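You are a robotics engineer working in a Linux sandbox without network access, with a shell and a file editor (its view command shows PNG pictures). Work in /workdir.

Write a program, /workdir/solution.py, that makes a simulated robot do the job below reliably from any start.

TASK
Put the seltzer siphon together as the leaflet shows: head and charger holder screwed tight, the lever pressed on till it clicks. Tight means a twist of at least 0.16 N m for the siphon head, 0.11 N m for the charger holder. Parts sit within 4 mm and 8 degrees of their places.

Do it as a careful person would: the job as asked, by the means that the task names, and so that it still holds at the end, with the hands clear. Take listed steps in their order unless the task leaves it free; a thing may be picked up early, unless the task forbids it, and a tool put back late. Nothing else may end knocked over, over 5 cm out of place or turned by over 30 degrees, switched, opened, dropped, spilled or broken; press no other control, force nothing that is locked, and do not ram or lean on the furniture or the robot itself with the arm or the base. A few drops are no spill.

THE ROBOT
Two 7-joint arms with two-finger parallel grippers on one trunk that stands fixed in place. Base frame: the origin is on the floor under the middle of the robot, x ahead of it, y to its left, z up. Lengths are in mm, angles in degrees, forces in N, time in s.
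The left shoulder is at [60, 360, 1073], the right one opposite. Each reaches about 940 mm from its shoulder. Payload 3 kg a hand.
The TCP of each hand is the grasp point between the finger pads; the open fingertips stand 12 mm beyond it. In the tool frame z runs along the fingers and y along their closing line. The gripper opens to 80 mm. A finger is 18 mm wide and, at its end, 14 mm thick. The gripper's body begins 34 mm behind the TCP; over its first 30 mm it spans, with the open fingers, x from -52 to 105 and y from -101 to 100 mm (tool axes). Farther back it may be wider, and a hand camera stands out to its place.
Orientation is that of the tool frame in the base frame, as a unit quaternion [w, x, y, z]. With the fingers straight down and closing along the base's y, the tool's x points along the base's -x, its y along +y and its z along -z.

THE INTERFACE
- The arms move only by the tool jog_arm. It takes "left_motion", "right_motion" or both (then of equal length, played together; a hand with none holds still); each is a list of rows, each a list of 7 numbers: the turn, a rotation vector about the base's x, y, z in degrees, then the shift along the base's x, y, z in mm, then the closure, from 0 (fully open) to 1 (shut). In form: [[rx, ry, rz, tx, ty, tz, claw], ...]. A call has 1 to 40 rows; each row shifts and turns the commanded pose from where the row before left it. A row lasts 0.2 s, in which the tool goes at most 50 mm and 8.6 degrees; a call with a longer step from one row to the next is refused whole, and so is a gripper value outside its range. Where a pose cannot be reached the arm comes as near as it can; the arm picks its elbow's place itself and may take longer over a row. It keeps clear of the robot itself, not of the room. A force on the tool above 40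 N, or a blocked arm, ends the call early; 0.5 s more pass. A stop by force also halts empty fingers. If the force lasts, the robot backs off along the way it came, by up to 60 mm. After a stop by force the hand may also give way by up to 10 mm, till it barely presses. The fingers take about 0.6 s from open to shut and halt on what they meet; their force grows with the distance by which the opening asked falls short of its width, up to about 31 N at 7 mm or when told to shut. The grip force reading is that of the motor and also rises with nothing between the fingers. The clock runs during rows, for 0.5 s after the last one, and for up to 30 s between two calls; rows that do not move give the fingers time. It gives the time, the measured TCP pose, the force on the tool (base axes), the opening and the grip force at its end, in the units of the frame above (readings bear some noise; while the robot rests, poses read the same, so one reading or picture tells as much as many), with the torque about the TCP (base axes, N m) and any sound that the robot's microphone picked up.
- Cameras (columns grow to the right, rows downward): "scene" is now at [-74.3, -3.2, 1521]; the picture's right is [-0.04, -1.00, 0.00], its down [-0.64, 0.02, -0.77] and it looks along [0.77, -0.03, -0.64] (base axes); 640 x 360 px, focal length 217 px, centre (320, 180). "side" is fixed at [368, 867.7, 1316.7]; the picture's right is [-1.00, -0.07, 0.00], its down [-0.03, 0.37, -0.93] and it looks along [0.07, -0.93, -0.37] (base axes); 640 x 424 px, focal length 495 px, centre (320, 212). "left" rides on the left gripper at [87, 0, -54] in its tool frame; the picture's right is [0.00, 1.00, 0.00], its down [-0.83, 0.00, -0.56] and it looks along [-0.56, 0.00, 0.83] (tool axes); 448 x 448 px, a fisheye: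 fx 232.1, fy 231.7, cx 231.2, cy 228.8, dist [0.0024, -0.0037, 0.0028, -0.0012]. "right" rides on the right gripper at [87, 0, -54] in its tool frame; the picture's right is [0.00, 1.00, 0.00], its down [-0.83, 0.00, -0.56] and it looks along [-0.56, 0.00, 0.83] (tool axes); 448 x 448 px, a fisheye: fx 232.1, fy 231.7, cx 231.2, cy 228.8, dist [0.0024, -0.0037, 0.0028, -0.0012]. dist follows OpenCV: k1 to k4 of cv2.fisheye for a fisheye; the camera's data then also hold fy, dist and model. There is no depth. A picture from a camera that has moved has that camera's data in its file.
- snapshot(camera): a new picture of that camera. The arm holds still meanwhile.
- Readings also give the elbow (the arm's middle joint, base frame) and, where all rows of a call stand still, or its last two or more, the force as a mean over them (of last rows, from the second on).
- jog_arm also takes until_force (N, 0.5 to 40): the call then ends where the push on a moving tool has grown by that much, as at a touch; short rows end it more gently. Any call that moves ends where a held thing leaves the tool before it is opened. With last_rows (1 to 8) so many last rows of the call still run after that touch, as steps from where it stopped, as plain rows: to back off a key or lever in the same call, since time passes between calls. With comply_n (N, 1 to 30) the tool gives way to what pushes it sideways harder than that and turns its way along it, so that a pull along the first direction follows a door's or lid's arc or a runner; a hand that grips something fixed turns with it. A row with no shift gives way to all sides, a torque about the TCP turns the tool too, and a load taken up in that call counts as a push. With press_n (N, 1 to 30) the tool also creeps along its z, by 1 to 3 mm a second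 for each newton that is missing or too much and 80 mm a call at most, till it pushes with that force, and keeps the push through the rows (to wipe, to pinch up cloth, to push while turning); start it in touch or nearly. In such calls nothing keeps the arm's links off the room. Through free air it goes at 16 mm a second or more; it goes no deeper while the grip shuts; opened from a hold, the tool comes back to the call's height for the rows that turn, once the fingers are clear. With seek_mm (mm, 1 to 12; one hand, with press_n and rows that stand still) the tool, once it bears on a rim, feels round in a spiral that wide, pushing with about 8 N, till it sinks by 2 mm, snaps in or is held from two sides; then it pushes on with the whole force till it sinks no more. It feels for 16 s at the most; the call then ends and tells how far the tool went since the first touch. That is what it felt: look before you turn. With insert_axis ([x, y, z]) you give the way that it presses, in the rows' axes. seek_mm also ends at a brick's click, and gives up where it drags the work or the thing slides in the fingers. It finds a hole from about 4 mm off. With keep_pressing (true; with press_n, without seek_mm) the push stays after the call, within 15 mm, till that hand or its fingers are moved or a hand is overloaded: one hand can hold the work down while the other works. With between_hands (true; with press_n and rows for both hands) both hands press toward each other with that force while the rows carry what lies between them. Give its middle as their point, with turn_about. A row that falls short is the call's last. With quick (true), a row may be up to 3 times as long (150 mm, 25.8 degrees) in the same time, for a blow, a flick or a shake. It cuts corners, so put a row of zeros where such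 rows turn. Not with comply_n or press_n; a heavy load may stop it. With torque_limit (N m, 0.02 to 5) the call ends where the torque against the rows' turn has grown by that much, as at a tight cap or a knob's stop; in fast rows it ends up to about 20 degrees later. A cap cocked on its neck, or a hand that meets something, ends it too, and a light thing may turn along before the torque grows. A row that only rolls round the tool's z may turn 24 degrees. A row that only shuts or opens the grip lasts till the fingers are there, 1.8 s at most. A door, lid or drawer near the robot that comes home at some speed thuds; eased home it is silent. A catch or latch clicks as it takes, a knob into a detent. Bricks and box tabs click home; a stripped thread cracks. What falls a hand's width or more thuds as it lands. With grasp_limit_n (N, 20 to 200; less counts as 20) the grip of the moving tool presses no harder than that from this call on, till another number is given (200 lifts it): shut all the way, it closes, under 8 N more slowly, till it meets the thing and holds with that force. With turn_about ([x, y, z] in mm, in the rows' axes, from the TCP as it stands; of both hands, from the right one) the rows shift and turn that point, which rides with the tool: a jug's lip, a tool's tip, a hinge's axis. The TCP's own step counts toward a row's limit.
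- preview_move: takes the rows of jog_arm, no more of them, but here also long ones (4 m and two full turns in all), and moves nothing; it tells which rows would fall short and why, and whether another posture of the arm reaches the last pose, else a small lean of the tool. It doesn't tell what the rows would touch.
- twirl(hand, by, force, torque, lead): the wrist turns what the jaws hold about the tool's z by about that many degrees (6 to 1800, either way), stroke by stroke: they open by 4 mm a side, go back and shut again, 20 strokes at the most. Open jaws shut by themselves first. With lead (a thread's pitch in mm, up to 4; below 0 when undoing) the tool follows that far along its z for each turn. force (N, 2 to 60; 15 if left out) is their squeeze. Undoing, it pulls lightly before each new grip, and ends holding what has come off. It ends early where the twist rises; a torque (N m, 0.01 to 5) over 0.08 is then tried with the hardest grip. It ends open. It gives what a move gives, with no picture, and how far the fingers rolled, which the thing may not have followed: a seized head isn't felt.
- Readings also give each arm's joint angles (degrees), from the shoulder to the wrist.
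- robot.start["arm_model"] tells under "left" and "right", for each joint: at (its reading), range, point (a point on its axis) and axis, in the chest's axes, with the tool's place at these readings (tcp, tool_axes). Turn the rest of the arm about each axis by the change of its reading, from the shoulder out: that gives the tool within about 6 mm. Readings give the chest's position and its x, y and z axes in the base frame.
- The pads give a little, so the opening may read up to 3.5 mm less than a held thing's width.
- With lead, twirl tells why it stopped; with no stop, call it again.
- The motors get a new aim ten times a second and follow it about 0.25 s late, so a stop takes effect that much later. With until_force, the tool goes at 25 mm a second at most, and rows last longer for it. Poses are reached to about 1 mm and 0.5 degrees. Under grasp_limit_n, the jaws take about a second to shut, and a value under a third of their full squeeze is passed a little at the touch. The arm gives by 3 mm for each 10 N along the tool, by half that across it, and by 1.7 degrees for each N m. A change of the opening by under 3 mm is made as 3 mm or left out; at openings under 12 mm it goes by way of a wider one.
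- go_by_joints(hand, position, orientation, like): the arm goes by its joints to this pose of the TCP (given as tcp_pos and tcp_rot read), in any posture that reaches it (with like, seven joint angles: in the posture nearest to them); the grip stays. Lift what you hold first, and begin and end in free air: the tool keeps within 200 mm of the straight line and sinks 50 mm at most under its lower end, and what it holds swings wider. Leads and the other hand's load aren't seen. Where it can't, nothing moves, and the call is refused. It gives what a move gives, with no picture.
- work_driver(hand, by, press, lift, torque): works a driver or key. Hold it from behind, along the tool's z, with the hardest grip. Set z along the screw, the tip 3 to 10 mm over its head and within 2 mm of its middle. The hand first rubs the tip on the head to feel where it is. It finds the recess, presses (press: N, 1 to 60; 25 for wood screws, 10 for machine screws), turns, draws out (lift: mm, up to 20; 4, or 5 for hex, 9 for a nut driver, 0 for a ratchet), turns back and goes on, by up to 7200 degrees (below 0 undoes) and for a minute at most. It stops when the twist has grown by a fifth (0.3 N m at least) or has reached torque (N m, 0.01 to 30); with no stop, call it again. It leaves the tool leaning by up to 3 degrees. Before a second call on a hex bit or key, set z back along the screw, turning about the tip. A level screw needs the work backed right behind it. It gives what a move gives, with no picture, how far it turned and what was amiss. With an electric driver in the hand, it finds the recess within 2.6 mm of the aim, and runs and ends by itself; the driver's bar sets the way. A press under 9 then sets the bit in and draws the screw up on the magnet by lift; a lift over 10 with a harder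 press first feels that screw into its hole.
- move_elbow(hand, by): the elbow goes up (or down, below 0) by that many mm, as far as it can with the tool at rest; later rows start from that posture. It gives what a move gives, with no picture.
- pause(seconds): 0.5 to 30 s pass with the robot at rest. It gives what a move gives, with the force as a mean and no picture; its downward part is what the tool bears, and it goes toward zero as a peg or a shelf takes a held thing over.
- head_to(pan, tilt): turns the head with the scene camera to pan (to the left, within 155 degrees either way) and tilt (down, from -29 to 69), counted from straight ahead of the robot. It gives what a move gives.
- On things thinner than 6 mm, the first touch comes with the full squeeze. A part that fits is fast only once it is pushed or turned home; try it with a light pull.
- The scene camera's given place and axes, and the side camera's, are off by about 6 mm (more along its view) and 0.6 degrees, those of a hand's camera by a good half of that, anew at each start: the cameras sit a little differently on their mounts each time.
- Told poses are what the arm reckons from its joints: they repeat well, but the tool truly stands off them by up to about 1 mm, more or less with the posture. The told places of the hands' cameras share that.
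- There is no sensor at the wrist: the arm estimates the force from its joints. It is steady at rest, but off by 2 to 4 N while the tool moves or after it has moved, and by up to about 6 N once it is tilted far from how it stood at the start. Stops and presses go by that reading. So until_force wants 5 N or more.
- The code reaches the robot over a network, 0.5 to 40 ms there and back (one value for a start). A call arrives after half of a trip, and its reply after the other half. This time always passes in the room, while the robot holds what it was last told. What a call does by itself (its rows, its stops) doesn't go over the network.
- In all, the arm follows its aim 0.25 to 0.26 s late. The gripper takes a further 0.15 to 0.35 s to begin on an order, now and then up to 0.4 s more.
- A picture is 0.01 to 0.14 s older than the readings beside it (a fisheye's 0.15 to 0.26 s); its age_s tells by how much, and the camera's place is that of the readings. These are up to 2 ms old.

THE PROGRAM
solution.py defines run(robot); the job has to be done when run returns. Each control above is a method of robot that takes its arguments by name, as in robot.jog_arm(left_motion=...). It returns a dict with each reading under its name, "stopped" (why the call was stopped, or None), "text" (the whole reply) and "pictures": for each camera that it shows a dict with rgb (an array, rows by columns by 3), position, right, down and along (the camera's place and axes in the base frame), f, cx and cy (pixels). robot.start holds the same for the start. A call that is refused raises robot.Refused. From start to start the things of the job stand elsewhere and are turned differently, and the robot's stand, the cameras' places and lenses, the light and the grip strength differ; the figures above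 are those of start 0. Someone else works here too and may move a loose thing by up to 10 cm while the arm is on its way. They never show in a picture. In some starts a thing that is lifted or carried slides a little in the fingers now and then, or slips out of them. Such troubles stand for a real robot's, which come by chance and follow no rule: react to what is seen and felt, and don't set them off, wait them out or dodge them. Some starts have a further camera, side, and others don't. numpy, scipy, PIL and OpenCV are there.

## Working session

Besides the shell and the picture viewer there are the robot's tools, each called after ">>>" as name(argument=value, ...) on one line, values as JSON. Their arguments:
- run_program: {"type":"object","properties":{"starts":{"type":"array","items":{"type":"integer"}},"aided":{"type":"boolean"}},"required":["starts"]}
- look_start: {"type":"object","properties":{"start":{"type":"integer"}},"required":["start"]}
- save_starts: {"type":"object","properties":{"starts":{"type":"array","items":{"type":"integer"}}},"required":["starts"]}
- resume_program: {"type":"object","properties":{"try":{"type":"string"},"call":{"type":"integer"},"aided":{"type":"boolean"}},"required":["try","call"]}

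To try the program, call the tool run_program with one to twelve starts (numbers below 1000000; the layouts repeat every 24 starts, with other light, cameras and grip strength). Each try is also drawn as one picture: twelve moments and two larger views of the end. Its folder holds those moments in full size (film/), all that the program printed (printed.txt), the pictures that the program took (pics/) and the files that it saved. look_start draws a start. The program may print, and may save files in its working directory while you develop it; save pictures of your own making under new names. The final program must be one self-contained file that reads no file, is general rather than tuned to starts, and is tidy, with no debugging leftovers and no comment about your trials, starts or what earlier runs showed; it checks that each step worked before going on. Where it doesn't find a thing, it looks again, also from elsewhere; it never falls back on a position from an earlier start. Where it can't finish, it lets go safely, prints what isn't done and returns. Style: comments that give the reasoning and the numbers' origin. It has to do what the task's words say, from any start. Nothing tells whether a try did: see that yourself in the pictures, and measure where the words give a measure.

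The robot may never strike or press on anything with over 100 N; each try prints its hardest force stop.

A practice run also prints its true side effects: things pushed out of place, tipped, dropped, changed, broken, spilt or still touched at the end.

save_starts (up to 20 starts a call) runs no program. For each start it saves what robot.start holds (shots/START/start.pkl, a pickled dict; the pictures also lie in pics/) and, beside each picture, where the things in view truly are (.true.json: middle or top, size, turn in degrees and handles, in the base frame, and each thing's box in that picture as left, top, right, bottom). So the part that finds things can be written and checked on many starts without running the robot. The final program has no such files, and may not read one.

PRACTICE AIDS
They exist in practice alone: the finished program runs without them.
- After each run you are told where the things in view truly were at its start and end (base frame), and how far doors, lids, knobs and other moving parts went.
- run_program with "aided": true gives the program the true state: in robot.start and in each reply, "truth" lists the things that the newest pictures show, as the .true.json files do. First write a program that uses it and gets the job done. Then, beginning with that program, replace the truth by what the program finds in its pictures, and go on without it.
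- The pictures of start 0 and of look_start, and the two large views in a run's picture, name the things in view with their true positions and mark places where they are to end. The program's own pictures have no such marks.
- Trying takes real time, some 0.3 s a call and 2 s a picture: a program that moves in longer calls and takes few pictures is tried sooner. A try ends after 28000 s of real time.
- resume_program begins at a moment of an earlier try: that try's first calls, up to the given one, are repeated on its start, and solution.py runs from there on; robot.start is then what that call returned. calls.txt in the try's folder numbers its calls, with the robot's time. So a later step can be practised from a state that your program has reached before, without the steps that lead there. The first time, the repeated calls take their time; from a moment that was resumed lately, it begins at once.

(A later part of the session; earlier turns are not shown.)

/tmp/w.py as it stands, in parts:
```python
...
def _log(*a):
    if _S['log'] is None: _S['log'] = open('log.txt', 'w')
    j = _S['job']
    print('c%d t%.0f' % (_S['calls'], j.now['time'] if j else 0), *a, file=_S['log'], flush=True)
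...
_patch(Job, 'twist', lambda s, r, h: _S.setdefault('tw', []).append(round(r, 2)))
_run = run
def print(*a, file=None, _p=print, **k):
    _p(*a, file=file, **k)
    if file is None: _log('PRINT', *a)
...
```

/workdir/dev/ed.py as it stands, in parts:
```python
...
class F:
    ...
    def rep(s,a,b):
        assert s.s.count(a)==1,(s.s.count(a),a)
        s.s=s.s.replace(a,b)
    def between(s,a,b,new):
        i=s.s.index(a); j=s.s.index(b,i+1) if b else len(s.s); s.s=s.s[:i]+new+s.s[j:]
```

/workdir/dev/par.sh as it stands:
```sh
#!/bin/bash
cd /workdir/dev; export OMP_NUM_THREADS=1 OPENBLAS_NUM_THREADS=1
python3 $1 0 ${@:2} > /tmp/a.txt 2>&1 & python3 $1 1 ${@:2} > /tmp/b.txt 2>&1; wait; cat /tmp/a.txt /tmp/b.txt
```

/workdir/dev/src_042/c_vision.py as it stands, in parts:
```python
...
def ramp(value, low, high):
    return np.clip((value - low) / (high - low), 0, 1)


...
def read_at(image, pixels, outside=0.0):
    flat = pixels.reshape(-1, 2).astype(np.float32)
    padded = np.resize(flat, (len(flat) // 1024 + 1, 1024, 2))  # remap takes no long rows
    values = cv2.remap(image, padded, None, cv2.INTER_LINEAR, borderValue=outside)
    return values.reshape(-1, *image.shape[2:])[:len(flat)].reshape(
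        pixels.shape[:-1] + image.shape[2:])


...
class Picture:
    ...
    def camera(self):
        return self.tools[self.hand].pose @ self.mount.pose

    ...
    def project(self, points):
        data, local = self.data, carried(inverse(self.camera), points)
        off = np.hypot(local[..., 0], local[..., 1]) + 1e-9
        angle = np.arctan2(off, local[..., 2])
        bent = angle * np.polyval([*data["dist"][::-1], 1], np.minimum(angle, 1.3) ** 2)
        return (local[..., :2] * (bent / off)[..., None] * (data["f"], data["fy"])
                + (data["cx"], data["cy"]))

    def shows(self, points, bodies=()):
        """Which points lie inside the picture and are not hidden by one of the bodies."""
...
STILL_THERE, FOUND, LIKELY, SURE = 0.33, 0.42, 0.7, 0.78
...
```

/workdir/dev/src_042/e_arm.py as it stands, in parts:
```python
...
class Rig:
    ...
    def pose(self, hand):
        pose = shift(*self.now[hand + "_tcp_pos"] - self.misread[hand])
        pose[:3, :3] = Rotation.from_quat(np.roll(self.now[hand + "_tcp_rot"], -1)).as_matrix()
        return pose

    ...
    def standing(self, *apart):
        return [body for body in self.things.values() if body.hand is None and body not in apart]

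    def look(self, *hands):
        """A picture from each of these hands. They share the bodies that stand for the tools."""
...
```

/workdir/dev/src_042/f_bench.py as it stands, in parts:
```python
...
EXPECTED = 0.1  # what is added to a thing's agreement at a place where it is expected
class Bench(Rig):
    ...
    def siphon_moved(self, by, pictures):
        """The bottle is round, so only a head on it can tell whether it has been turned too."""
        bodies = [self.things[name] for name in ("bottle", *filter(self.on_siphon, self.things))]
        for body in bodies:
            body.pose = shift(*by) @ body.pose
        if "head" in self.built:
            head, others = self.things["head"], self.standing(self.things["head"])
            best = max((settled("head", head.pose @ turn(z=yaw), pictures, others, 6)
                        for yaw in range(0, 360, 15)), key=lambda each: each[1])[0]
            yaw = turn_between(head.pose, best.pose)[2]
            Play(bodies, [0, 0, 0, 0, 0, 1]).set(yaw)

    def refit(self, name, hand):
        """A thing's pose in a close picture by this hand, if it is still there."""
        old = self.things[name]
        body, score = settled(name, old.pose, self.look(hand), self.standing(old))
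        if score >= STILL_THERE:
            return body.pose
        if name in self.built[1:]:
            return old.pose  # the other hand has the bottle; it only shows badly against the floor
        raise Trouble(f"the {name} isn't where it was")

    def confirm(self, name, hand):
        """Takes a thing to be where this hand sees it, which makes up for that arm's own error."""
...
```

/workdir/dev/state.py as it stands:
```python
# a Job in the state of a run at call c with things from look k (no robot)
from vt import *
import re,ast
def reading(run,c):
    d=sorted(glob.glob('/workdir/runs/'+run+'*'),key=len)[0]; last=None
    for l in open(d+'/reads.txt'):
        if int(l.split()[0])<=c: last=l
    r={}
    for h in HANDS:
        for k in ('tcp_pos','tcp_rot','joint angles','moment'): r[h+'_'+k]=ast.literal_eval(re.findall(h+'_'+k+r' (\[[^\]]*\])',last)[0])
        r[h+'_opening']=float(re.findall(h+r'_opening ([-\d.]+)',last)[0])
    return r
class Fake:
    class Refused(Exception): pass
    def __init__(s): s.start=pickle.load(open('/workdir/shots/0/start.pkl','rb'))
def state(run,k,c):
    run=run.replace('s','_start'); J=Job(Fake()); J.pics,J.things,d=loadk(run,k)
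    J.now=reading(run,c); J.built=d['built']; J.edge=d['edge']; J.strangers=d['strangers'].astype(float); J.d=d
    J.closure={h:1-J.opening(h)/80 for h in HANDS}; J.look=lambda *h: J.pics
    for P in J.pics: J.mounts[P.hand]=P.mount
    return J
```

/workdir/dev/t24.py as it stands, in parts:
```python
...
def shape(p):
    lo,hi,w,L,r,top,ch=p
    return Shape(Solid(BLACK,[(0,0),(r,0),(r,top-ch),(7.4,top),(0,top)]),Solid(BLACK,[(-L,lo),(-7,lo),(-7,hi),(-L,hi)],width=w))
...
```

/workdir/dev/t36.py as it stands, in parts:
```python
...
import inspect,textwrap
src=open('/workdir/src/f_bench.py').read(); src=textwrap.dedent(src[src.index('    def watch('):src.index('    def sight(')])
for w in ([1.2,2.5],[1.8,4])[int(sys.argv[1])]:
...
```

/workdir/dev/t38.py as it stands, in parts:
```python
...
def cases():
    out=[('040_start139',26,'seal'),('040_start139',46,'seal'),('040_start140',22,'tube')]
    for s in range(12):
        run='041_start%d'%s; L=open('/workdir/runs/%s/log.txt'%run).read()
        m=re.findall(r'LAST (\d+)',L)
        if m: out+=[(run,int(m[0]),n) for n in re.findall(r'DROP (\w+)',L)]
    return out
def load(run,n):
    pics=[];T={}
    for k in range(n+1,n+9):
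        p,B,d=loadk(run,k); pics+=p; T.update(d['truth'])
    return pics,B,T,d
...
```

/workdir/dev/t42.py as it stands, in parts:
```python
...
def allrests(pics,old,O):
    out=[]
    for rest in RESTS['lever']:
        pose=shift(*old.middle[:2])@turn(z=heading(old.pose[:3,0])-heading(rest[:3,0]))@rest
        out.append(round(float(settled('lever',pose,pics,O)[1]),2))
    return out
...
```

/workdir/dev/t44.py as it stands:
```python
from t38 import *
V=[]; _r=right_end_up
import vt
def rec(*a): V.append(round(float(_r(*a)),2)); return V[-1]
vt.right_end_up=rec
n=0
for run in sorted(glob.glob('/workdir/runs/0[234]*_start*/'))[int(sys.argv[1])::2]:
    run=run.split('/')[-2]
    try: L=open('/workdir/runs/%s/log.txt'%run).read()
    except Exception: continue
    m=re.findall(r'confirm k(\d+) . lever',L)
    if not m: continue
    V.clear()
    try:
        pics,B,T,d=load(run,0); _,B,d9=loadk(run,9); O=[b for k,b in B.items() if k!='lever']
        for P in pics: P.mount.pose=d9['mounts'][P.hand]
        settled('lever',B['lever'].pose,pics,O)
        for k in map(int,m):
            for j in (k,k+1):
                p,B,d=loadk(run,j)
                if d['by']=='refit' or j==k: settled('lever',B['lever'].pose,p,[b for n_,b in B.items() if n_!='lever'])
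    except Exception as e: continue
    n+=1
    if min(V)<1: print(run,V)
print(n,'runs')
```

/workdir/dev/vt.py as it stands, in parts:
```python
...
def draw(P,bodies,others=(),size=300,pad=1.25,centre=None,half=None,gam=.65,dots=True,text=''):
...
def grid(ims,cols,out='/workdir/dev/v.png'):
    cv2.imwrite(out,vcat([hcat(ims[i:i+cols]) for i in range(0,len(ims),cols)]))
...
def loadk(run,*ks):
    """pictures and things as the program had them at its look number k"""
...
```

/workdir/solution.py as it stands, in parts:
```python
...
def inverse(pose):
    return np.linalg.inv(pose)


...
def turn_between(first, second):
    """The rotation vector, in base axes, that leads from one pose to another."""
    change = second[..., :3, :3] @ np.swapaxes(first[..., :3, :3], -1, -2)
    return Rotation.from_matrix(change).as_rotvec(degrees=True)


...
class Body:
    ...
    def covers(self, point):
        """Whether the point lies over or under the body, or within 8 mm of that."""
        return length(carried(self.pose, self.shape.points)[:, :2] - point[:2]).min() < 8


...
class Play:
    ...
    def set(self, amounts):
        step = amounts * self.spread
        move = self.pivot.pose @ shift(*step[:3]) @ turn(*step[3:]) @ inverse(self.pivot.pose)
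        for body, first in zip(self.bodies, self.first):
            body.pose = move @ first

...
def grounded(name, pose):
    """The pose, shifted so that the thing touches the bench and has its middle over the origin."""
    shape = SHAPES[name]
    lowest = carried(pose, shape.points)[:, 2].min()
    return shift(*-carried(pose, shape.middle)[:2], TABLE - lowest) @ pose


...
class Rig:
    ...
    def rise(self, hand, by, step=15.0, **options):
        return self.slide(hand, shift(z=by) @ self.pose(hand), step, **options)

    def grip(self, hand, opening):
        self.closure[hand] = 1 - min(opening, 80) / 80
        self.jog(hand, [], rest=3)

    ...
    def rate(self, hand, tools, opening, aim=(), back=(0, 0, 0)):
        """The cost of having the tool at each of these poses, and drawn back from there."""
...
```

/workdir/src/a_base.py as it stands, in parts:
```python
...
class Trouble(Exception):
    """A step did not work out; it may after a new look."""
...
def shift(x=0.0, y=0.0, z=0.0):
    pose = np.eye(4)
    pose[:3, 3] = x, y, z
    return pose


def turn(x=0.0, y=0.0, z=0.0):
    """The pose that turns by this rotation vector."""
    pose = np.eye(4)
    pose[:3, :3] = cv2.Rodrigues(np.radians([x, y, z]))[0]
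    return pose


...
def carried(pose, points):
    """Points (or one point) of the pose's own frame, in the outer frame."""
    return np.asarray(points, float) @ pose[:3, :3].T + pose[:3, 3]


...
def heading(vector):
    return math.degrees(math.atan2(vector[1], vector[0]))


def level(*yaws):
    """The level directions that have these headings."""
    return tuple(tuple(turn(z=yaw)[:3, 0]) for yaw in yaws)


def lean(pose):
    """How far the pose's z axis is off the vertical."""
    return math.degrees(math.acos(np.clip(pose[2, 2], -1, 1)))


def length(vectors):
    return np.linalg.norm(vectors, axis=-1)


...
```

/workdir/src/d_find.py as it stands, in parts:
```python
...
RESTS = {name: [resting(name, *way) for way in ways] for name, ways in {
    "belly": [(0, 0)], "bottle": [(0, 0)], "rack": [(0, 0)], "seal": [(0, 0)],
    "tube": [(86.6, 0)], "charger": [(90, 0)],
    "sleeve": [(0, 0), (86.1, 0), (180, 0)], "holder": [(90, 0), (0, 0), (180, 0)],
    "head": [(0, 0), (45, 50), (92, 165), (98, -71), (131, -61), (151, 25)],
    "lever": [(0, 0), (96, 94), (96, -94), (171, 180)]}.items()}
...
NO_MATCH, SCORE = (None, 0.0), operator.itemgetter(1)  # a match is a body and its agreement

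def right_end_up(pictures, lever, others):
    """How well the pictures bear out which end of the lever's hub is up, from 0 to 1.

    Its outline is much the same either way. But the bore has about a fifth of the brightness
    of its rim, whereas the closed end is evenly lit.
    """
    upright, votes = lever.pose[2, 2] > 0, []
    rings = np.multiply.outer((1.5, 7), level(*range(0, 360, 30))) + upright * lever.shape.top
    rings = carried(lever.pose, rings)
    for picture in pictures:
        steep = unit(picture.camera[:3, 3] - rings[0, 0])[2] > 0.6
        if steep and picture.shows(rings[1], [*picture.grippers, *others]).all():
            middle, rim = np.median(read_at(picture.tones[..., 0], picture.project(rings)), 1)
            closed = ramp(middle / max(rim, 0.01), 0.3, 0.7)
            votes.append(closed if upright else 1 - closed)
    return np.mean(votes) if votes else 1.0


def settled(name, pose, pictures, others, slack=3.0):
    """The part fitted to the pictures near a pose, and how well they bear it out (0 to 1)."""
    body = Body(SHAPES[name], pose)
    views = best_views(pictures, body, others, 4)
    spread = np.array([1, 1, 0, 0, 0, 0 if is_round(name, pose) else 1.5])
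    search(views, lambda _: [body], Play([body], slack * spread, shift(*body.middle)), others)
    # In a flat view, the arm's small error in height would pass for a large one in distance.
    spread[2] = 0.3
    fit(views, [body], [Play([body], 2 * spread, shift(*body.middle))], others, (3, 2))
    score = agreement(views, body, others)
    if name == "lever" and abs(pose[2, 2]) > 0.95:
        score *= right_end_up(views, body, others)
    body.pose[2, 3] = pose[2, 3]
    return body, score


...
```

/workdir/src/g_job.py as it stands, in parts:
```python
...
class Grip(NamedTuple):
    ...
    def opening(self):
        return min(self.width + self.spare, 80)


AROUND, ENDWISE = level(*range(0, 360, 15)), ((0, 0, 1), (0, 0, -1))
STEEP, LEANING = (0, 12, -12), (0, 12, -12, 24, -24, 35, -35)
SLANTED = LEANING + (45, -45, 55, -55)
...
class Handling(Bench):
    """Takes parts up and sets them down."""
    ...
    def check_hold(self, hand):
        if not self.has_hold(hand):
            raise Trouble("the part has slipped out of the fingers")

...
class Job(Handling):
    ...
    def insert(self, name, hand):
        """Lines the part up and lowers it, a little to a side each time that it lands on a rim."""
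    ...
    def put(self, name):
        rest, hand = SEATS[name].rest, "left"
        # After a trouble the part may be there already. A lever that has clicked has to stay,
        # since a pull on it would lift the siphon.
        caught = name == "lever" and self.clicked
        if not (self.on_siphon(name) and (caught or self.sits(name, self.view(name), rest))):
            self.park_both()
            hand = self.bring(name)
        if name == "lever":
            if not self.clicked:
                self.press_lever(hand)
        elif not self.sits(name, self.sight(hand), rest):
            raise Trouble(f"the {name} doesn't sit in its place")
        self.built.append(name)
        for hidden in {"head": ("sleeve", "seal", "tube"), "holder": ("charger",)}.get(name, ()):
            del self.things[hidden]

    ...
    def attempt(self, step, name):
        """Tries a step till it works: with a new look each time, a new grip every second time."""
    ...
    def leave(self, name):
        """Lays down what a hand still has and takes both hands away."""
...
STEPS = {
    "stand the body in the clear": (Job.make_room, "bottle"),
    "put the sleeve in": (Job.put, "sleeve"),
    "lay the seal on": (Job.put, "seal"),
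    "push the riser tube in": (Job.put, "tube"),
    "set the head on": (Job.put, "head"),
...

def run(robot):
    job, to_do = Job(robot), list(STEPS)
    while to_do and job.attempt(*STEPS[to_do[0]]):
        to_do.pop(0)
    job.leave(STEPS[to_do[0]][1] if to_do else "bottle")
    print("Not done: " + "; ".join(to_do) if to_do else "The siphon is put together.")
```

```bash
cd /workdir/dev; cat > /tmp/e.py <<'E'
import sys; sys.path.insert(0,'/workdir/dev')
from ed import F
with F('src/d_find.py') as f:
    f.between('def right_end_up(','def settled(name, pose','''def right_side_up(pictures, lever, others):
    """How well the pictures bear out that the lever's bore points up, or doesn't (0 to 1).

    The outline is much the same either way, but the bore has a fifth of its rim's brightness.
    Close views tell nothing: the glossy hub then mirrors the dark gripper.
    """
    half, votes = lever.shape.top / 2, []
    rings = np.multiply.outer((1.5, 7), AROUND) + carried(lever.pose, half) + half
    for picture in pictures:
        if (picture.camera[2, 3] - rings[0, 0, 2] > 110
                and picture.shows(rings[1], [*picture.grippers, *others]).all()):
            middle, rim = np.median(read_at(picture.tones[..., 0], picture.project(rings)), 1)
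            hollow = ramp(middle / max(rim, 0.01), 0.7, 0.3)
            votes.append(hollow if lean(lever.pose) > 150 else 1 - hollow)
    return np.mean(votes) if votes else 1.0


''')
    f.rep('''    if name == "lever" and abs(pose[2, 2]) > 0.95:
        score *= right_end_up(''','''    if name == "lever":
        score *= right_side_up(''')
with F('src/a_base.py') as f:
    f.rep('''def level(*yaws):
    """The level directions that have these headings."""
    return tuple(tuple(turn(z=yaw)[:3, 0]) for yaw in yaws)


''','')
    f.s+='''

def level(*yaws):
    """The level directions that have these headings."""
    return tuple(tuple(turn(z=yaw)[:3, 0]) for yaw in yaws)


AROUND, ENDWISE = level(*range(0, 360, 15)), ((0, 0, 1), (0, 0, -1))
'''
with F('src/g_job.py') as f:
    f.rep('''AROUND, ENDWISE = level(*range(0, 360, 15)), ((0, 0, 1), (0, 0, -1))
''','')
E
python3 /tmp/e.py; sed -i 's/right_end_up/right_side_up/g' t44.py; ./par.sh t44.py; cat >> t42.py <<'E'
pics,B,T,d=load('036_start123',46)
old=loadk('036_start123',55)[1]['lever']; O=[b for k,b in B.items() if k!='lever']
print('side tour',allrests(pics,old,O))
for k in (1,2):
    p,B,d=loadk('037_start123',k); print(k,allrests(p,B['lever'],[b for n,b in B.items() if n!='lever']))
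E
python3 t42.py; grep -n "PRINT\|  ! .*left the tool" ../runs/042_start146/log.txt ../runs/042_start138/log.txt ../runs/042_start144/log.txt | cut -c1-220
```

```text
033_start2 [0.94, 1.0]
036_start122 [0.97, 1.0, 1.0]
041_start2 [0.94, 1.0, 1.0]
042_start146 [0.81, 1.0, 1.0]
35 runs
034_start117 [0.99, 1.0, 1.0, 1.0, 1.0, 1.0, 1.0]
035_start117 [0.98, 1.0, 1.0]
036_start123 [0.97, 1.0, 1.0]
039_start128 [1.0, 0.92, 1.0]
042_start140 [1.0, 1.0, 1.0, 0.0, 1.0, 0.0, 1.0]
042_start147 [0.98, 1.0, 1.0]
37 runs
tour [0.0, 0.0, 0.0, 0.78]
50 [0.0, 0.0, 0.0, 0.83]
51 [0.6, 0.46, 0.48, 0.68]
52 [0.0, 0.0, 0.0, 0.74]
53 [0.62, 0.61, 0.53, 0.73]
side tour [0.82, 0.82, 0.77, 0.0]
1 [0.58, 0.77, 0.57, 0.0]
2 [0.52, 0.59, 0.46, 0.49]
../runs/042_start146/log.txt:73:c270 t468    ! l stopped in row 13 (left hand): the held thing left the tool; the commanded pose is now the measured one thud F [-0.1, 1.2, 1.6] 
../runs/042_start146/log.txt:74:c270 t472 PRINT charger: the left hand didn't arrive: stopped in row 13 (left hand): the held thing left the tool; the commanded pose is now the measured one
../runs/042_start146/log.txt:78:c302 t546    ! r stopped in row 2 (right hand): the held thing left the tool; the commanded pose is now the measured one  F [-0.1, -1.4, 0.9] 
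../runs/042_start146/log.txt:79:c302 t548 PRINT charger: the charger didn't come up
../runs/042_start146/log.txt:127:c503 t927 PRINT The siphon is put together.
../runs/042_start138/log.txt:51:c203 t370 PRINT lever: the lever isn't where it was
../runs/042_start138/log.txt:96:c382 t726 PRINT The siphon is put together.
../runs/042_start144/log.txt:53:c214 t405 PRINT lever: the lever isn't where it was
../runs/042_start144/log.txt:100:c398 t768 PRINT The siphon is put together.
```

```bash
cd /workdir/dev; cat > t45.py <<'E'
from t38 import *
def alts(name,old):
    long=np.eye(3)[np.ptp(old.shape.points,axis=0).argmax()]
    for rest in RESTS[name]:
        for flip in (0,180):
            pose=shift(*old.middle[:2])@turn(z=flip+heading(old.pose[:3,:3]@long)-heading(rest[:3,:3]@long))@rest
            if length(pose[:3,2]-old.pose[:3,2])>.5: yield pose
R={}
for run in sorted(glob.glob('/workdir/runs/0[34]*_start*/'))[int(sys.argv[1])::2]:
    run=run.split('/')[-2]
    try: L=open('/workdir/runs/%s/log.txt'%run).read()
    except Exception: continue
    for k,name in re.findall(r'confirm k(\d+) . (lever|holder|charger)',L):
        try: p,B,d=loadk(run,int(k))
        except Exception: continue
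        if name in d['built'] or name not in B: continue
        O=[b for n_,b in B.items() if n_!=name]
        b,s=settled(name,B[name].pose,p,O)
        if s<STILL_THERE: continue
        o=max(settled(name,q,p,O)[1] for q in alts(name,b))
        R.setdefault(name,[]).append((round(s-o,2),round(s,2),run[1:].replace('_start','s'),k))
for n,r in R.items(): print(n,len(r),'median',np.median([x[0] for x in r]),[(float(a),float(b),c,d) for a,b,c,d in sorted(r)[:5]])
E
./par.sh t45.py; sed -n 74,84p ../runs/042_start146/log.txt | cut -c1-330; sed -n 49,56p ../runs/042_start138/log.txt | cut -c1-330
```

```text
charger 54 median 0.93 [(0.31, 0.96, '42s146', '63'), (0.33, 0.92, '42s146', '75'), (0.4, 0.86, '42s146', '77'), (0.77, 0.78, '42s144', '53'), (0.78, 0.86, '39s135', '47')]
holder 65 median 0.35 [(0.07, 0.83, '39s127', '67'), (0.12, 0.73, '39s127', '68'), (0.16, 0.8, '36s124', '84'), (0.16, 0.83, '33s6', '21'), (0.19, 0.91, '35s110', '58')]
lever 62 median 0.22 [(-0.14, 0.43, '33s3', '17'), (-0.03, 0.58, '39s133', '37'), (0.01, 0.77, '33s12', '16'), (0.03, 0.77, '33s12', '17'), (0.06, 0.62, '34s105', '107')]
lever 69 median 0.23 [(-0.06, 0.52, '34s109', '37'), (-0.0, 0.7, '35s117', '129'), (0.01, 0.74, '39s132', '36'), (0.03, 0.52, '39s134', '41'), (0.07, 0.82, '33s11', '18')]
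holder 63 median 0.32 [(0.08, 0.62, '36s121', '50'), (0.12, 0.58, '39s128', '57'), (0.13, 0.7, '36s19', '49'), (0.15, 0.86, '42s138', '58'), (0.17, 0.88, '36s114', '47')]
charger 52 median 0.91 [(0.37, 0.92, '35s15', '54'), (0.37, 1.0, '35s15', '55'), (0.7, 0.88, '34s113', '43'), (0.71, 0.71, '39s128', '52'), (0.78, 0.91, '33s9', '17')]
c270 t472 PRINT charger: the left hand didn't arrive: stopped in row 13 (left hand): the held thing left the tool; the commanded pose is now the measured one
c294 t522 survey k62 missing [] edge 538.0 strangers 20780 bottle err[-0.7  0.4 -0.2]; rack@[834.2   9.5 730. ]; peg@[726.5  55.3 730. ]; head err[0.  0.4 0.3] dyaw 0.5; holder err[ 1.8 -0.2 -0.4] lean 90.0/90; lever err[ 0.2  0.4 -0.5] dyaw -0.5; charger err[-0.5  0.  -0.2] lean 90.0/90
c296 t539  confirm k63 r charger err[ 0.6  0.  -0.2] lean 90.0/90 [0.96]
c301 t546 take charger right cost 7.5 at [662.4  -1.4 744.2 126.1   0.3   0.2] op 64.4 24.1
c302 t546    ! r stopped in row 2 (right hand): the held thing left the tool; the commanded pose is now the measured one  F [-0.1, -1.4, 0.9] 
c302 t548 PRINT charger: the charger didn't come up
c327 t596 survey k72 missing [] edge 538.0 strangers 21095 bottle err[-0.8  0.4 -0.2]; rack@[834.2   9.5 730. ]; peg@[726.5  55.3 730. ]; head err[-0.4  0.7  0.3] dyaw -0.8; holder err[ 1.9 -0.3 -0.4] lean 90.0/90; lever err[ 0.2 -0.1 -0.5] dyaw -1.8; charger err[-0.2  0.  -0.2] lean 90.0/90
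c329 t610  confirm k73 r bottle err[ 0.8 -1.3 -0.2] [0.62]
c333 t616 take bottle right cost 53.6 at [598.3 122.8 831.   82.3   0.4 -75. ] op 61.0 23.9
c336 t618    ! r stopped in row 8 (right hand): the force on the tool changed by as much as was asked; the commanded pose now l  F [-1.8, -0.1, -2.6] 
c336 t620  sank [np.float64(907.8), np.float64(975.7)] at [597.1 174.3 831.   82.5   0.3 -75.1] op 61.0
c200 t365  confirm k38 r lever err[-0.9 -0.6  0.5] dyaw 0.0 [0.94]
c203 t370 take lever right cost 1.0 at [ 707.5 -136.1  743.6  189.1   -0.1    0.2] op 40.9 0.0
c203 t370 PRINT lever: the lever isn't where it was
c227 t418 survey k47 missing [] edge 534.0 strangers 14812 bottle err[-1.7  0.5 -0.2]; rack@[821.2 134.7 730. ]; peg@[737.4 144.5 730. ]; head err[-1.   1.2  0.3] dyaw -1.4; holder err[-1.7 -0.4 -0.4] lean 90.0/90; charger err[-0.9  0.4  0.4]; lever err[-0.7 -1.4  0.5] dyaw -0.6
c229 t435  confirm k48 r lever err[-1.2 -1.   0.5] dyaw -0.2 [0.93]
c234 t442 take lever right cost 1.0 at [ 775.2 -164.1  744.4  186.8    0.1   -0. ] op 18.2 31.4
c239 t452  sight k50 head err[-1.3 -0.4  0.3] dyaw 0.2 | lever err[-0.5 -0.2 -0.4] dyaw 0.0 lean 0.7/0 slid [-0.4  0.  -1.2  0.   0.5 -0.5] [0.96, 0.55, 0.78, 0.55, 0.78, 0.56, 0.78, 0.6, 0.78, 0.53, 0.77, 0.37, 0.51, 0.35, 0.49, 0.58, 0.55, 0.34, 0.46]
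c243 t455  sight k51 head err[-1.4 -0.6  0.3] dyaw 0.1 | lever err[-1.5 -1.  -0.7] dyaw -0.0 lean 0.3/1 slid [-0.4  0.  -1.1  0.   0.4 -0.5] [0.97, 0.7, 0.75, 0.69, 0.75, 0.71, 0.76, 0.69, 0.76, 0.63, 0.72, 0.24, 0.36, 0.21, 0.58, 0.45, 0.52, 0.35, 0.41]
```

```bash
cd /workdir/dev; cat > /tmp/e.py <<'E'
import sys; sys.path.insert(0,'/workdir/dev')
from ed import F
with F('src/f_bench.py') as f:
    f.between('    def refit(self, name, hand):','        if score >= STILL_THERE:','''    def refit(self, name, hand):
        """A thing's pose in a close picture by this hand, if it is still there."""
        old, pictures = self.things[name], self.look(hand)
        body, score = settled(name, old.pose, pictures, self.standing(old))
        if name == "lever" and score < LIKELY:  # from afar its sides are hard to tell apart
            other, better = max((settled(name, pose, pictures, self.standing(old))
                                 for pose in rolled_over(body)), key=SCORE)
            if better > max(LIKELY, score + EXPECTED):
                self.things[name] = other
                raise Trouble("the lever lies on another side than it seemed to")
''')
    f.rep('key=lambda each: each[1])[0]','key=SCORE)[0]')
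with F('src/d_find.py') as f:
    f.rep('''def right_side_up(''','''def rolled_over(lever):
    """The poses that the lever may have where it lies, with its bar pointing the same way."""
    return [shift(*lever.middle[:2]) @ turn(z=heading(lever.pose[:, 0]) - heading(rest[:, 0])) @ rest
            for rest in RESTS["lever"]]


def right_side_up(''')
    f.rep('''    return [shift(*lever.middle[:2]) @ turn(z=heading(lever.pose[:, 0]) - heading(rest[:, 0])) @ rest
            for rest in RESTS["lever"]]''','''    spot = shift(*lever.middle[:2]) @ turn(z=heading(lever.pose[:3, 0]))
    return [spot @ turn(z=-heading(rest[:3, 0])) @ rest for rest in RESTS["lever"]]''')
E
python3 /tmp/e.py; cat > t46.py <<'E'
from state import *
n=0
for run in (sorted(glob.glob('/workdir/runs/0[34]*_start*/')))[int(sys.argv[1])::2]:
    run=run.split('/')[-2]
    try: L=open('/workdir/runs/%s/log.txt'%run).read()
    except Exception: continue
    for k in map(int,re.findall(r'confirm k(\d+) . lever',L)):
      for j in (k,k+1):
        try: p,B,d=loadk(run,j)
        except Exception: continue
        if 'lever' not in B or not (j==k or d['by']=='refit'): continue
        J=Job(Fake()); J.things=B; J.built=d['built']; J.look=lambda h: p; n+=1
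        try: J.refit('lever','left')
        except Trouble as t: print(run,j,j-k,t)
print(n)
E
./par.sh t46.py; cat resume.py; sed -n 1,400p ../src/e_arm.py
```

```text
033_start3 17 0 the lever lies on another side than it seemed to
034_start116 37 0 the lever isn't where it was
036_start126 39 0 the lever lies on another side than it seemed to
039_start127 47 0 the lever isn't where it was
041_start2 12 1 the lever isn't where it was
042_start144 39 1 the lever isn't where it was
75
033_start18 17 0 the lever isn't where it was
042_start138 39 1 the lever isn't where it was
042_start140 50 0 the lever lies on another side than it seemed to
042_start140 52 0 the lever lies on another side than it seemed to
042_start140 53 1 the lever lies on another side than it seemed to
85
# resume.py 030s15 k [extra.py]: builds a solution.py that takes up the job with the knowledge of look k
import sys,subprocess,base64,zlib
from vt import *
_,B,d=loadk(sys.argv[1].replace('s','_start'),int(sys.argv[2])); st=pickle.load(open('/workdir/shots/0/start.pkl','rb'))
def plain(x):
    if isinstance(x,dict): return {k:plain(v) for k,v in x.items()}
    if isinstance(x,(list,tuple)): return [plain(v) for v in x]
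    return x.tolist() if hasattr(x,'tolist') else x
S=plain({k:d.get(k) for k in ('mounts','things','built','strangers','edge','greys','told','turned')}); S['told']=S['told'] or {h:MOUNT.tolist() for h in HANDS}
S0=loadk(sys.argv[1].replace('s','_start'),9)[2]['strangers']; S['clutter']=S0[S0[:,2]<760].tolist()
S['start']=plain({k:st[k] for k in ('arm_model','chest position','chest axes')})
code='''
import base64, zlib
_R = pickle.loads(zlib.decompress(base64.b64decode(%r)))
_init = Job.__init__
def _resumed(self, robot):
    r = dict(robot.pause(seconds=0.5)); r.update(_R['start']); r['pictures'] = {h: robot.snapshot(camera=h)['pictures'][h] for h in HANDS}; robot.start = r
    _init(self, robot); _S['job'] = self
    for h in HANDS: self.mounts[h].pose = np.array(_R['mounts'][h]); self.told_mounts[h] = np.array(_R['told'][h]); self.greys[h] = np.array(_R['greys'][h]); self.closure[h] = 1 - self.opening(h) / 80
    self.things = {k: Body(SHAPES[k], np.array(T), h) for k, (T, h) in _R['things'].items()}
    self.built, self.edge, self.strangers, self.calibrated = _R['built'], _R['edge'], np.array(_R['strangers'], float), True
    self.turned = _R['turned'] or self.turned; self.clutter = np.array(_R['clutter'], float)
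    for k, (step, n) in list(STEPS.items())[:-1]:
        if n in self.built and (step is not Job.screw or n != self.built[-1] or self.turned[n] > 700): del STEPS[k]
Job.__init__ = _resumed
'''%base64.b64encode(zlib.compress(pickle.dumps(S))).decode()
open('/tmp/res.py','w').write(open('/workdir/dev/wrap.py').read()+code+''.join(open(a).read() for a in sys.argv[3:]))
subprocess.run(['python3','/workdir/dev/build.py','/tmp/res.py'],cwd='/workdir'); print(d['built'],d['by'])

# ---------------------------------------------------------------------------- arms

def spots_of(poses, hand):
    """Tool poses as x, y, z, yaw and two swings. Ways are straight lines in these numbers.

    The last joint spans 328 degrees. The yaw is counted from the middle of that span, which
    turns with the arm, so that no way leads across the gap.
    """
    poses = np.reshape(poses, (-1, 4, 4))
    turned = Rotation.from_matrix((poses @ turn(y=180))[:, :3, :3])
    _, _, z, w = turned.as_quat().T
    reach = poses[:, :3, 3] - SHOULDERS[hand]
    middle = np.degrees(np.arctan2(reach[:, 1], reach[:, 0])) - 45 * SIDE[hand]
    yaw = middle + wrapped(np.degrees(2 * np.arctan2(z, w)) - middle)
    swing = (Rotation.from_rotvec(-yaw[:, None] * UP, True) * turned).as_rotvec(True)
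    return np.c_[poses[:, :3, 3], yaw, swing[:, :2]]


def poses_at(spots):
    flat = np.reshape(spots, (-1, 6))
    poses = np.tile(np.eye(4), (len(flat), 1, 1))
    poses[:, :3, 3] = flat[:, :3]
    poses[:, :3, :3] = (Rotation.from_rotvec(flat[:, 3:4] * UP, True)
                        * Rotation.from_rotvec(flat[:, [4, 5, 3]] * (1, 1, 0), True)).as_matrix()
    return (poses @ turn(y=180)).reshape(*np.shape(spots)[:-1], 4, 4)


def way_through(spots, step=40.0, swing=7.5):
    """The tool's pose after each row of a move through the spots, at step mm a row."""
    rows = []
    for first, second in zip(spots, spots[1:]):
        change = second - first
        count = max(length(change[:3]) / step, length(change[3:]) / swing, 1)
        rows += list(np.linspace(first, second, math.ceil(count) + 1)[1:])
    return poses_at(np.array(rows))


def hand_balls(opening):
    """Balls (x, y, z, radius in the tool frame) that fill fingers, gripper, camera and wrist."""
    fingers = [(x, side * (opening / 2 + y), z, radius) for side in (1, -1)
               for x, y, z, radius in ((3, 7, 5, 7), (-3, 7, 5, 7), (0, 9, -4, 8.5),
                                       (0, 14, -14, 8.5), (0, 17, -25, 10))]
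    body = [(0, y, z, 22.5) for y in range(-80, 81, 16) for z in (-55, -80)]
    rest = [(-39, 0, -61, 19), (90, 0, -66, 23), (55, 0, -75, 12), (0, 0, -100, 40),
            (0, 0, -140, 48), (0, 0, -190, 52), (0, 0, -240, 52), (0, 70, -126, 31),
            (0, -70, -126, 31)]
    return np.array(fingers + body + rest, float)


def placed_balls(poses, balls):
    centres = np.einsum("...ij,bj->...bi", poses[..., :3, :3], balls[:, :3])
    centres += poses[..., None, :3, 3]
    return np.concatenate([centres, np.broadcast_to(balls[:, 3:], centres[..., :1].shape)], -1)


class Arm:
    """Plays moves through on the arm's model, many at a time."""

    def __init__(self, hand, model, chest):
        self.hand, self.zero = hand, np.array(model["at"], float)
        self.limits = np.array(model["range"], float)
        self.limits[3, 0] = 33  # the elbow is straight at 27 degrees
        self.points = carried(chest, model["point"])
        self.axes = unit(np.array(model["axis"]) @ chest[:3, :3].T)
        self.tool = shift(*model["tcp"])
        self.tool[:3, :3] = np.transpose(model["tool_axes"])
        self.tool = chest @ self.tool
        self.twists = np.zeros((7, 4, 4))
        self.twists[:, :3, :3] = np.cross(np.eye(3), self.axes[:, None])
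        self.twists[:, :3, 3] = np.cross(self.points, self.axes)
        # The forearm runs back from the wrist. That is wide along its hinge, and has a thick
        # plate on the side toward the other arm. Balls: back, inward, across, radius.
        balls = np.array(
            [(back, 0, 0, 58) for back in range(0, 400, 55)]
            + [(back, inward, 0, 42) for back in range(0, 200, 55) for inward in (-75, 75)]
            + [(back, 102, across, 30) for back in range(-15, 190, 35) for across in (-24, 24)])
        back = self.axes[4] * np.sign(self.axes[4] @ (self.points[3] - self.points[4]))
        ways = [back, -SIDE[hand] * self.axes[5], np.cross(back, self.axes[5])]
        self.forearm = np.c_[self.points[4] + balls[:, :3] @ ways, balls[:, 3]]
        self.home = tool_pose((500, 400 * SIDE[hand], 1090))
        self.home_joints = self.reach(self.home[None], self.zero, self.tool)[0][0]

    def links(self, joints):
        angles = np.radians(joints - self.zero)[..., None, None]
        steps = (np.eye(4) + np.sin(angles) * self.twists
                 + (1 - np.cos(angles)) * (self.twists @ self.twists))
        return np.stack(list(itertools.accumulate(np.moveaxis(steps, -3, 0), np.matmul)), -3)

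    def follow(self, joints, ways):
        """The joints along ways[row, n], and the strain on each way (inf: it can't be gone).

        The robot takes the smallest joint motion that does a row, and so does this.
        """
        # A joint that is near its end already may come back from there.
        low = np.minimum(self.limits[:, 0], joints - 6)
        high = np.maximum(self.limits[:, 1], joints + 6)
        joints = np.tile(joints, (ways.shape[1], 1))
        track, lost = [], np.zeros(len(joints), bool)
        for row, goals in enumerate([*ways, ways[-1], ways[-1], ways[-1]]):
            links = self.links(joints)
            tools = links[:, 6] @ self.tool
            axes = np.einsum("nkij,kj->nki", links[..., :3, :3], self.axes)
            pivots = np.einsum("nkij,kj->nki", links[..., :3, :3], self.points) + links[..., :3, 3]
            rates = np.concatenate([np.cross(axes, tools[:, None, :3, 3] - pivots) / 300, axes], 2)
            miss = np.c_[(goals - tools)[:, :3, 3] / 300, np.radians(turn_between(tools, goals))]
            solved = np.linalg.solve(rates.transpose(0, 2, 1) @ rates + 1e-3 * np.eye(6),
                                     miss[..., None])
            joints = joints + np.degrees(rates @ solved)[..., 0]
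            lost |= length(miss) > (0.01 if row > len(ways) + 1 else 0.6)
            track.append(joints)
        track = np.array(track)
        leeway = np.minimum(track - low, high - track).min(0)
        strain = (np.maximum(25 - leeway, 0) ** 2).sum(1) / 200
        return track, np.where(lost | (leeway.min(1) < 3), np.inf, strain)

    def reach(self, goals, joints=None, tool=None):
        """The joints at each of the goals and the strain, coming straight from home."""
        first = spots_of(self.home if tool is None else tool, self.hand)
        ways = poses_at(np.linspace(first, spots_of(goals, self.hand), 16)[1:])
        track, strain = self.follow(self.home_joints if joints is None else joints, ways)
        return track[-1], strain

    def balls(self, joints, tools, opening):
        return np.concatenate([placed_balls(tools, hand_balls(opening)),
                               placed_balls(self.links(joints)[..., 4, :, :], self.forearm)], -2)


def gaps(balls, points):
    """The least room between each set of balls[n, :] and the points, up to 40 mm."""
    room = np.full(balls.shape[:-1], 40.0)
    if len(points):
        reach = balls[..., 3:] + 40
        near = ((balls[..., :3] > points.min(0) - reach)
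                & (balls[..., :3] < points.max(0) + reach)).all(-1)
        distance = KDTree(points).query(balls[near][:, :3], distance_upper_bound=100)[0]
        room[near] = np.minimum(distance - balls[near][:, 3], 40)
    return room.min(-1)


BARRED = 200.0  # what costs more than this isn't done


def crowding(room):
    """The cost of passing this close: none from 25 mm on, barred under 4 mm."""
    return (np.maximum(25 - room, 0) / 10) ** 2 + 2 * BARRED * np.maximum(4.5 - room, 0)


def jostling(balls, theirs):
    """The cost of each set of balls[n, :] beside those of the other arm.

    The robot itself won't let its thick links come within 25 mm of the other arm.
    """
    def radii(some):
        return np.where(some[..., 3] > 41, some[..., 3] + 22, some[..., 3] + 2)

    apart = cdist(balls[..., :3].reshape(-1, 3), theirs[:, :3]) - radii(theirs)
    return crowding((apart.min(1).reshape(balls.shape[:2]) - radii(balls)).min(1))


class Rig:
    """The robot, what it knows of the bench, and moves that keep clear of all that."""

    def __init__(self, robot):
        self.robot, self.now = robot, robot.start
        chest = shift(*self.now["chest position"])
        chest[:3, :3] = np.transpose(self.now["chest axes"])
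        self.arms = {hand: Arm(hand, self.now["arm_model"][hand], chest) for hand in HANDS}
        self.closure = {hand: 0.0 for hand in HANDS}
        shots = {hand: self.now["pictures"][hand] for hand in HANDS}
        self.misread, self.told_mounts = {hand: np.zeros(3) for hand in HANDS}, {}
        self.mounts = {hand: Body(None, inverse(self.pose(hand)) @ camera_pose(shot), hand)
                       for hand, shot in shots.items()}
        self.greys = {hand: np.median(shot["rgb"], (0, 1)) for hand, shot in shots.items()}
        self.things, self.strangers, self.edge, self.heard = {}, np.empty((0, 3)), None, ""

    def pose(self, hand):
        pose = shift(*self.now[hand + "_tcp_pos"] - self.misread[hand])
        pose[:3, :3] = Rotation.from_quat(np.roll(self.now[hand + "_tcp_rot"], -1)).as_matrix()
        return pose

    def joints(self, hand):
        return np.array(self.now[hand + "_joint angles"], float)

    def opening(self, hand):
        return self.now[hand + "_opening"]

    def balls(self, hand):
        return self.arms[hand].balls(self.joints(hand), self.pose(hand), self.opening(hand))

    def short_of(self, hand, goal):
        return length((self.pose(hand) - goal)[:3, 3])

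    def held(self, hand):
        return [body for body in self.things.values() if body.hand == hand]

    def standing(self, *apart):
        return [body for body in self.things.values() if body.hand is None and body not in apart]

    def look(self, *hands):
        """A picture from each of these hands. They share the bodies that stand for the tools."""
        tools = {hand: Body(None, self.pose(hand)) for hand in HANDS}
        openings, pictures = {hand: self.opening(hand) for hand in HANDS}, []
        for hand in hands:
            picture = Picture(self.robot.snapshot(camera=hand)["pictures"][hand], hand,
                              self.mounts[hand], tools, openings, self.greys[hand])
            self.greys[hand] = picture.grey
            if self.told_mounts:
                self.steady(picture)
                self.misread[hand] += (self.pose(hand) - tools[hand].pose)[:3, 3]
            pictures.append(picture)
        return pictures

    def steady(self, picture):
        """Takes the tool's pose from the camera's, since its own reading is a millimetre off."""
        told = self.told_mounts[picture.hand]
        picture.tools[picture.hand].pose = camera_pose(picture.data) @ inverse(told)

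    def jog(self, hand, way, rest=0, **options):
        """Goes through the poses, one a row, then rests for some rows. Returns why it stopped."""
        poses = np.array([self.pose(hand), *way])
        rows = np.zeros((len(way) + rest, 7))
        if len(way):
            rows[:len(way), :6] = np.c_[turn_between(poses[:-1], poses[1:]),
                                        np.diff(poses[:, :3, 3], axis=0)]
        rows[:, 6] = self.closure[hand]
        for first in range(0, len(rows), 40):
            self.now = self.robot.jog_arm(**{hand + "_motion": rows[first:first + 40].tolist()},
                                          **options)
            self.heard += str(self.now.get("heard") or "")
            if self.now["stopped"]:
                break
        return self.now["stopped"]

    def slide(self, hand, goal, step=15.0, swing=7.5, **options):
        """Straight to the goal. 15 mm a row keeps a chance knock under about 50 N."""
        way = way_through(spots_of([self.pose(hand), goal], hand), step, swing)
        return self.jog(hand, way, **options)

    def rise(self, hand, by, step=15.0, **options):
        return self.slide(hand, shift(z=by) @ self.pose(hand), step, **options)

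    def grip(self, hand, opening):
        self.closure[hand] = 1 - min(opening, 80) / 80
        self.jog(hand, [], rest=3)

    def cost(self, hand, joints, tools, opening, aim=(), load=()):
        """How crowded the arm is in each of these states. It may come 8 mm closer to its aim."""
        balls = self.arms[hand].balls(joints, tools, opening)
        room = (balls[..., 2] - balls[..., 3]).min(-1) - TABLE
        cost = 2 * BARRED * (room < 1) + crowding(gaps(balls, cloud(aim)) * 2 + 8) / 2
        cost += crowding((balls[:, 10:, 2] - balls[:, 10:, 3]).min(-1) - TABLE) / 2
        for body in load:
            points = carried(body.pose, body.shape.points[:120])
            points = placed_balls(tools, np.c_[points, np.zeros(len(points))])
            cost += 2 * BARRED * (points[..., 2].min(-1) < TABLE + 4)
            balls = np.hstack([balls, points])
        cost += crowding(gaps(balls, cloud(self.standing(*aim))))
        # Strange things are known only roughly and taken too large, so they forbid nothing.
        cost += (np.clip(20 - gaps(balls, self.strangers), 0, 40) / 12) ** 2
        return cost + jostling(balls, self.balls(OTHER[hand]))

    def rate(self, hand, tools, opening, aim=(), back=(0, 0, 0)):
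        """The cost of having the tool at each of these poses, and drawn back from there."""
        total = np.zeros(len(tools))
        for share in (0, 1, 0.2, 0.5) if np.any(back) else (0,):
            alive = np.flatnonzero(np.isfinite(total))
            poses = np.array(tools)
            poses[:, :3, 3] += share * np.asarray(back)
            if len(alive):
                joints, cost = self.arms[hand].reach(poses[alive])
                fine = np.isfinite(cost)
                if fine.any():
                    cost[fine] += self.cost(hand, joints[fine], poses[alive][fine], opening, aim)
                total[alive] = np.maximum(total[alive], np.where(cost < BARRED, cost, np.inf))
        return total

    def routes(self, hand, goal):
        """Lists of spots that lead to the goal: straight, round a side or over the top."""
        first, last = spots_of([self.pose(hand), goal], hand)
        aside = np.r_[unit(np.cross(last[:3] - first[:3], UP)), 0, 0, 0]
        yield first, last
        for by in (-140, -70, 70, 140):
            yield first, (first + last) / 2 + by * aside, last
        for lift, inward, swing in itertools.product(range(0, 330, 45), (0, 0.12), (1, 0.4)):
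            corners = np.array([first, last]) * [1, 1, 1, 1, swing, swing]
            corners[:, :3] += inward * (SHOULDERS[hand] - corners[:, :3])
            corners[:, 2] = max(first[2], last[2]) + lift
            if corners[0, 2] < 1220 or not lift:
                yield first, *corners, last
        # A load may also keep low till it is beside a high goal, and rise only there.
        if self.held(hand) and last[2] > first[2] + 90:
            for lift, away, yaw in itertools.product((0, 45), (70, 115, 160), range(0, 360, 45)):
                corners = np.array([first, [*last[:4], *first[4:]], last])
                corners[1:, :3] += np.outer((away, 0.7 * away), turn(z=yaw)[:3, 0])
                corners[:2, 2] = first[2] + lift
                yield first, *corners[0 if lift else 1:], last

    def hazard(self, way, load):
        """The cost of carrying along this way. What falls far or near the edge may get lost."""
        if not load:
            return 0.0
        points = placed_balls(way, np.c_[cloud(load)[:60], np.zeros(60)])
        high = ramp(points[..., 2].min(1) - TABLE, 10, 130)
        inside = points[..., 0].mean(1) - self.edge
        return (high * (1 + ramp(inside, 150, 30)) + ramp(inside, 70, 10)).sum() / 4

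    def travel(self, hand, goal, aim=(), rest=0, step=40.0):
        """To the goal through free air, by the cheapest of the routes."""
        arm, load, best, least = self.arms[hand], self.held(hand), None, BARRED
        opening = max(self.opening(hand), 80 * (1 - self.closure[hand]))
        ways = [way_through(route, step) for route in self.routes(hand, goal)]
        costs = [len(way) / 12 + self.hazard(way, load) for way in ways]
        for cost, way in sorted(zip(costs, ways), key=operator.itemgetter(0)):
            if cost > least:
                break
            fine = way_through(spots_of([self.pose(hand)] * 2 + [*way], hand), 21, 5)
            track, strain = arm.follow(self.joints(hand), fine[:, None])
            cost += strain[0]
            if cost < least:
                crowded = self.cost(hand, track[:len(fine), 0], fine, opening, aim, load)
                # Close quarters at the ends can't be helped, and it may get out of a barred state.
                at_ends = min(crowded[[0, -1]].max(), 9)
                unavoidable = np.maximum(np.minimum.accumulate(crowded), at_ends)
                cost += 4 * (crowded - unavoidable).max()
            if cost < least:
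                best, least = way, cost
        if best is None:
            raise NoWay(f"no free way for the {hand} hand")
        stopped = self.jog(hand, best, rest)
        if stopped or self.short_of(hand, goal) > 6:
            raise Trouble(f"the {hand} hand didn't arrive: {stopped or 'it fell short'}")

    def park(self, hand):
        arm = self.arms[hand]
        if abs(self.pose(hand) - arm.home).max() > 5:
            self.travel(hand, arm.home)
        # The elbow wanders from move to move, and the plans start from the home posture.
        if abs(self.joints(hand) - arm.home_joints).max() > 20 and not self.held(hand):
            self.now = self.robot.go_by_joints(
                hand=hand, position=arm.home[:3, 3].tolist(), orientation=[0, 0, 1, 0],
                like=arm.home_joints.tolist())

    def park_both(self):
        """The hand that is nearer its home goes first, unless the other arm is in its way."""
        first, second = sorted(HANDS, key=lambda hand: self.short_of(hand, self.arms[hand].home))
        with contextlib.suppress(NoWay):
            self.park(first)
        self.park(second)
        self.park(first)
```

```bash
cd /workdir/dev; cat > /tmp/t.py <<'E'
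import sys; sys.path.insert(0,'/workdir/dev')
from state import *
ims=[]
for run,k in (('033_start3',17),('036_start126',39),('034_start109',37)):
    p,B,d=loadk(run,k); O=[b for n,b in B.items() if n!='lever']; b,s=settled('lever',B['lever'].pose,p,O)
    R=[settled('lever',q,p,O) for q in rolled_over(b)]
    t=d['truth'].get('lever'); print(run,t and (t['centre'],t['yaw'],t['tilt']),B['lever'].middle,heading(B['lever'].pose[:3,0]),round(s,2),[round(r[1],2) for r in R])
    ims+=[draw(p[0],[b],O,size=200,pad=2,dots=False),draw(p[0],[b],O,size=200,pad=2),draw(p[0],[max(R,key=SCORE)[0]],O,size=200,pad=2)]
grid(ims,3)
E
python3 /tmp/t.py
```

```text
033_start3 ([744.0, -200.0, 738.0], 178.0, 0) [ 752.4  -199.52  738.4 ] 179.2568446388791 0.43 [np.float64(0.88), np.float64(0.57), np.float64(0.48), np.float64(0.0)]
036_start126 ([655.0, 6.0, 738.0], 177.0, 0) [654.55   5.35 738.4 ] 176.8312945495598 0.68 [np.float64(0.8), np.float64(0.53), np.float64(0.55), np.float64(0.54)]
034_start109 ([776.0, -19.0, 738.0], 143.0, 0) [775.47 -18.7  738.4 ] 144.0915619929474 0.52 [np.float64(0.52), np.float64(0.58), np.float64(0.58), np.float64(0.0)]
```

View /workdir/dev/v.png

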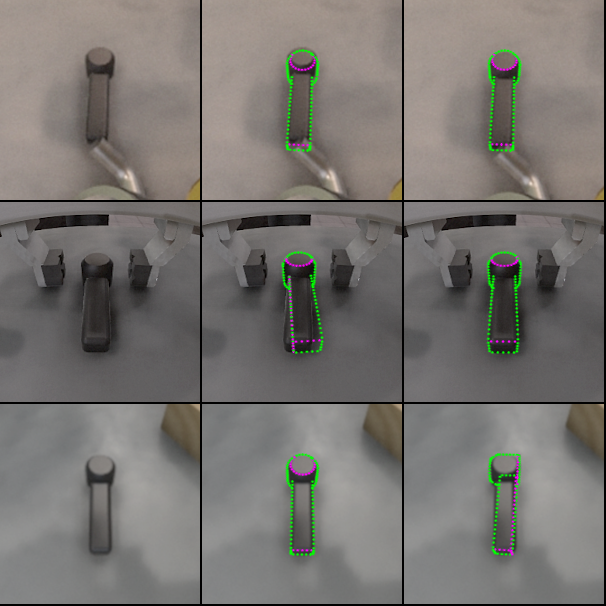

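```bash
cd /workdir/dev; cat > /tmp/e.py <<'E'
import sys; sys.path.insert(0,'/workdir/dev')
from ed import F
with F('src/f_bench.py') as f:
    f.rep('''                self.things[name] = other
                raise''','''                body, score = other, better
            if length(turn_between(old.pose, body.pose)) > 45:
                self.things[name] = body
                raise''')
with F('src/g_job.py') as f:
    f.between('def run(robot):',None,'''def run(robot):
    job, to_do = Job(robot), list(STEPS)
    try:
        while to_do and job.attempt(*STEPS[to_do[0]]):
            to_do.pop(0)
    except Exception as error:  # whatever the reason, the hands have to let go
        print(f"Giving up: {error!r}")
    job.leave(STEPS[to_do[0]][1] if to_do else "bottle")
    print("Not done: " + "; ".join(to_do) if to_do else "The siphon is put together.")
''')
E
python3 /tmp/e.py
python3 - <<'E'
s=open('/workdir/dev/wrap.py').read()
s=s.replace("_run = run\n","""_attempt = Job.attempt
def _traced(self, *a):
    try: return _attempt(self, *a)
    except Exception: _log(traceback.format_exc()); raise
Job.attempt = _traced
_run = run
""")
open('/workdir/dev/wrap.py','w').write(s)
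E
cat > drop3.py <<'E'
# lets go of some parts in mid-air the first time that they are carried, to practise the recovery
_rng = np.random.default_rng(); _todo = {'lever'} | set(_rng.choice(['sleeve', 'seal', 'tube', 'head', 'charger', 'holder'], 2, replace=False))
_carry = Handling.carry
def _dropping(self, name, place):
    if name in _todo:
        _todo.remove(name); h = self.things[name].hand
        for _ in range(30):
            p = (_rng.uniform(self.edge + 90, 790), _rng.uniform(-330, 120))
            T = shift(*p, 45) @ grounded(name, turn(z=_rng.uniform(-60, 60)) @ turn(*_rng.choice([-55, -40, 40, 55]) * (self.pose(h)[:3, 0] if name == 'lever' else self.pose(h)[:3, 1])) @ self.pose(h) @ self.things[name].pose)
            goal = T @ inverse(self.things[name].pose)
            if self.rate(h, goal[None], 60)[0] < 6 and not any(b.covers(T[:3, 3]) for b in self.standing()):
                try: _carry(self, name, T)
                except NoWay: continue
                self.grip(h, self.opening(h) + 35); self.now = self.robot.pause(seconds=4); _log('DROP', name); self.rise(h, 40); self.grip(h, 0)
                self.check_hold(h)
    _carry(self, name, place)
Handling.carry = _dropping
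E
cat wrap.py drop3.py > /tmp/w.py; cd ..; python3 dev/build.py /tmp/w.py; python3 -c "import ast;ast.parse(open('solution.py').read())"
```

```text
(no output)
```

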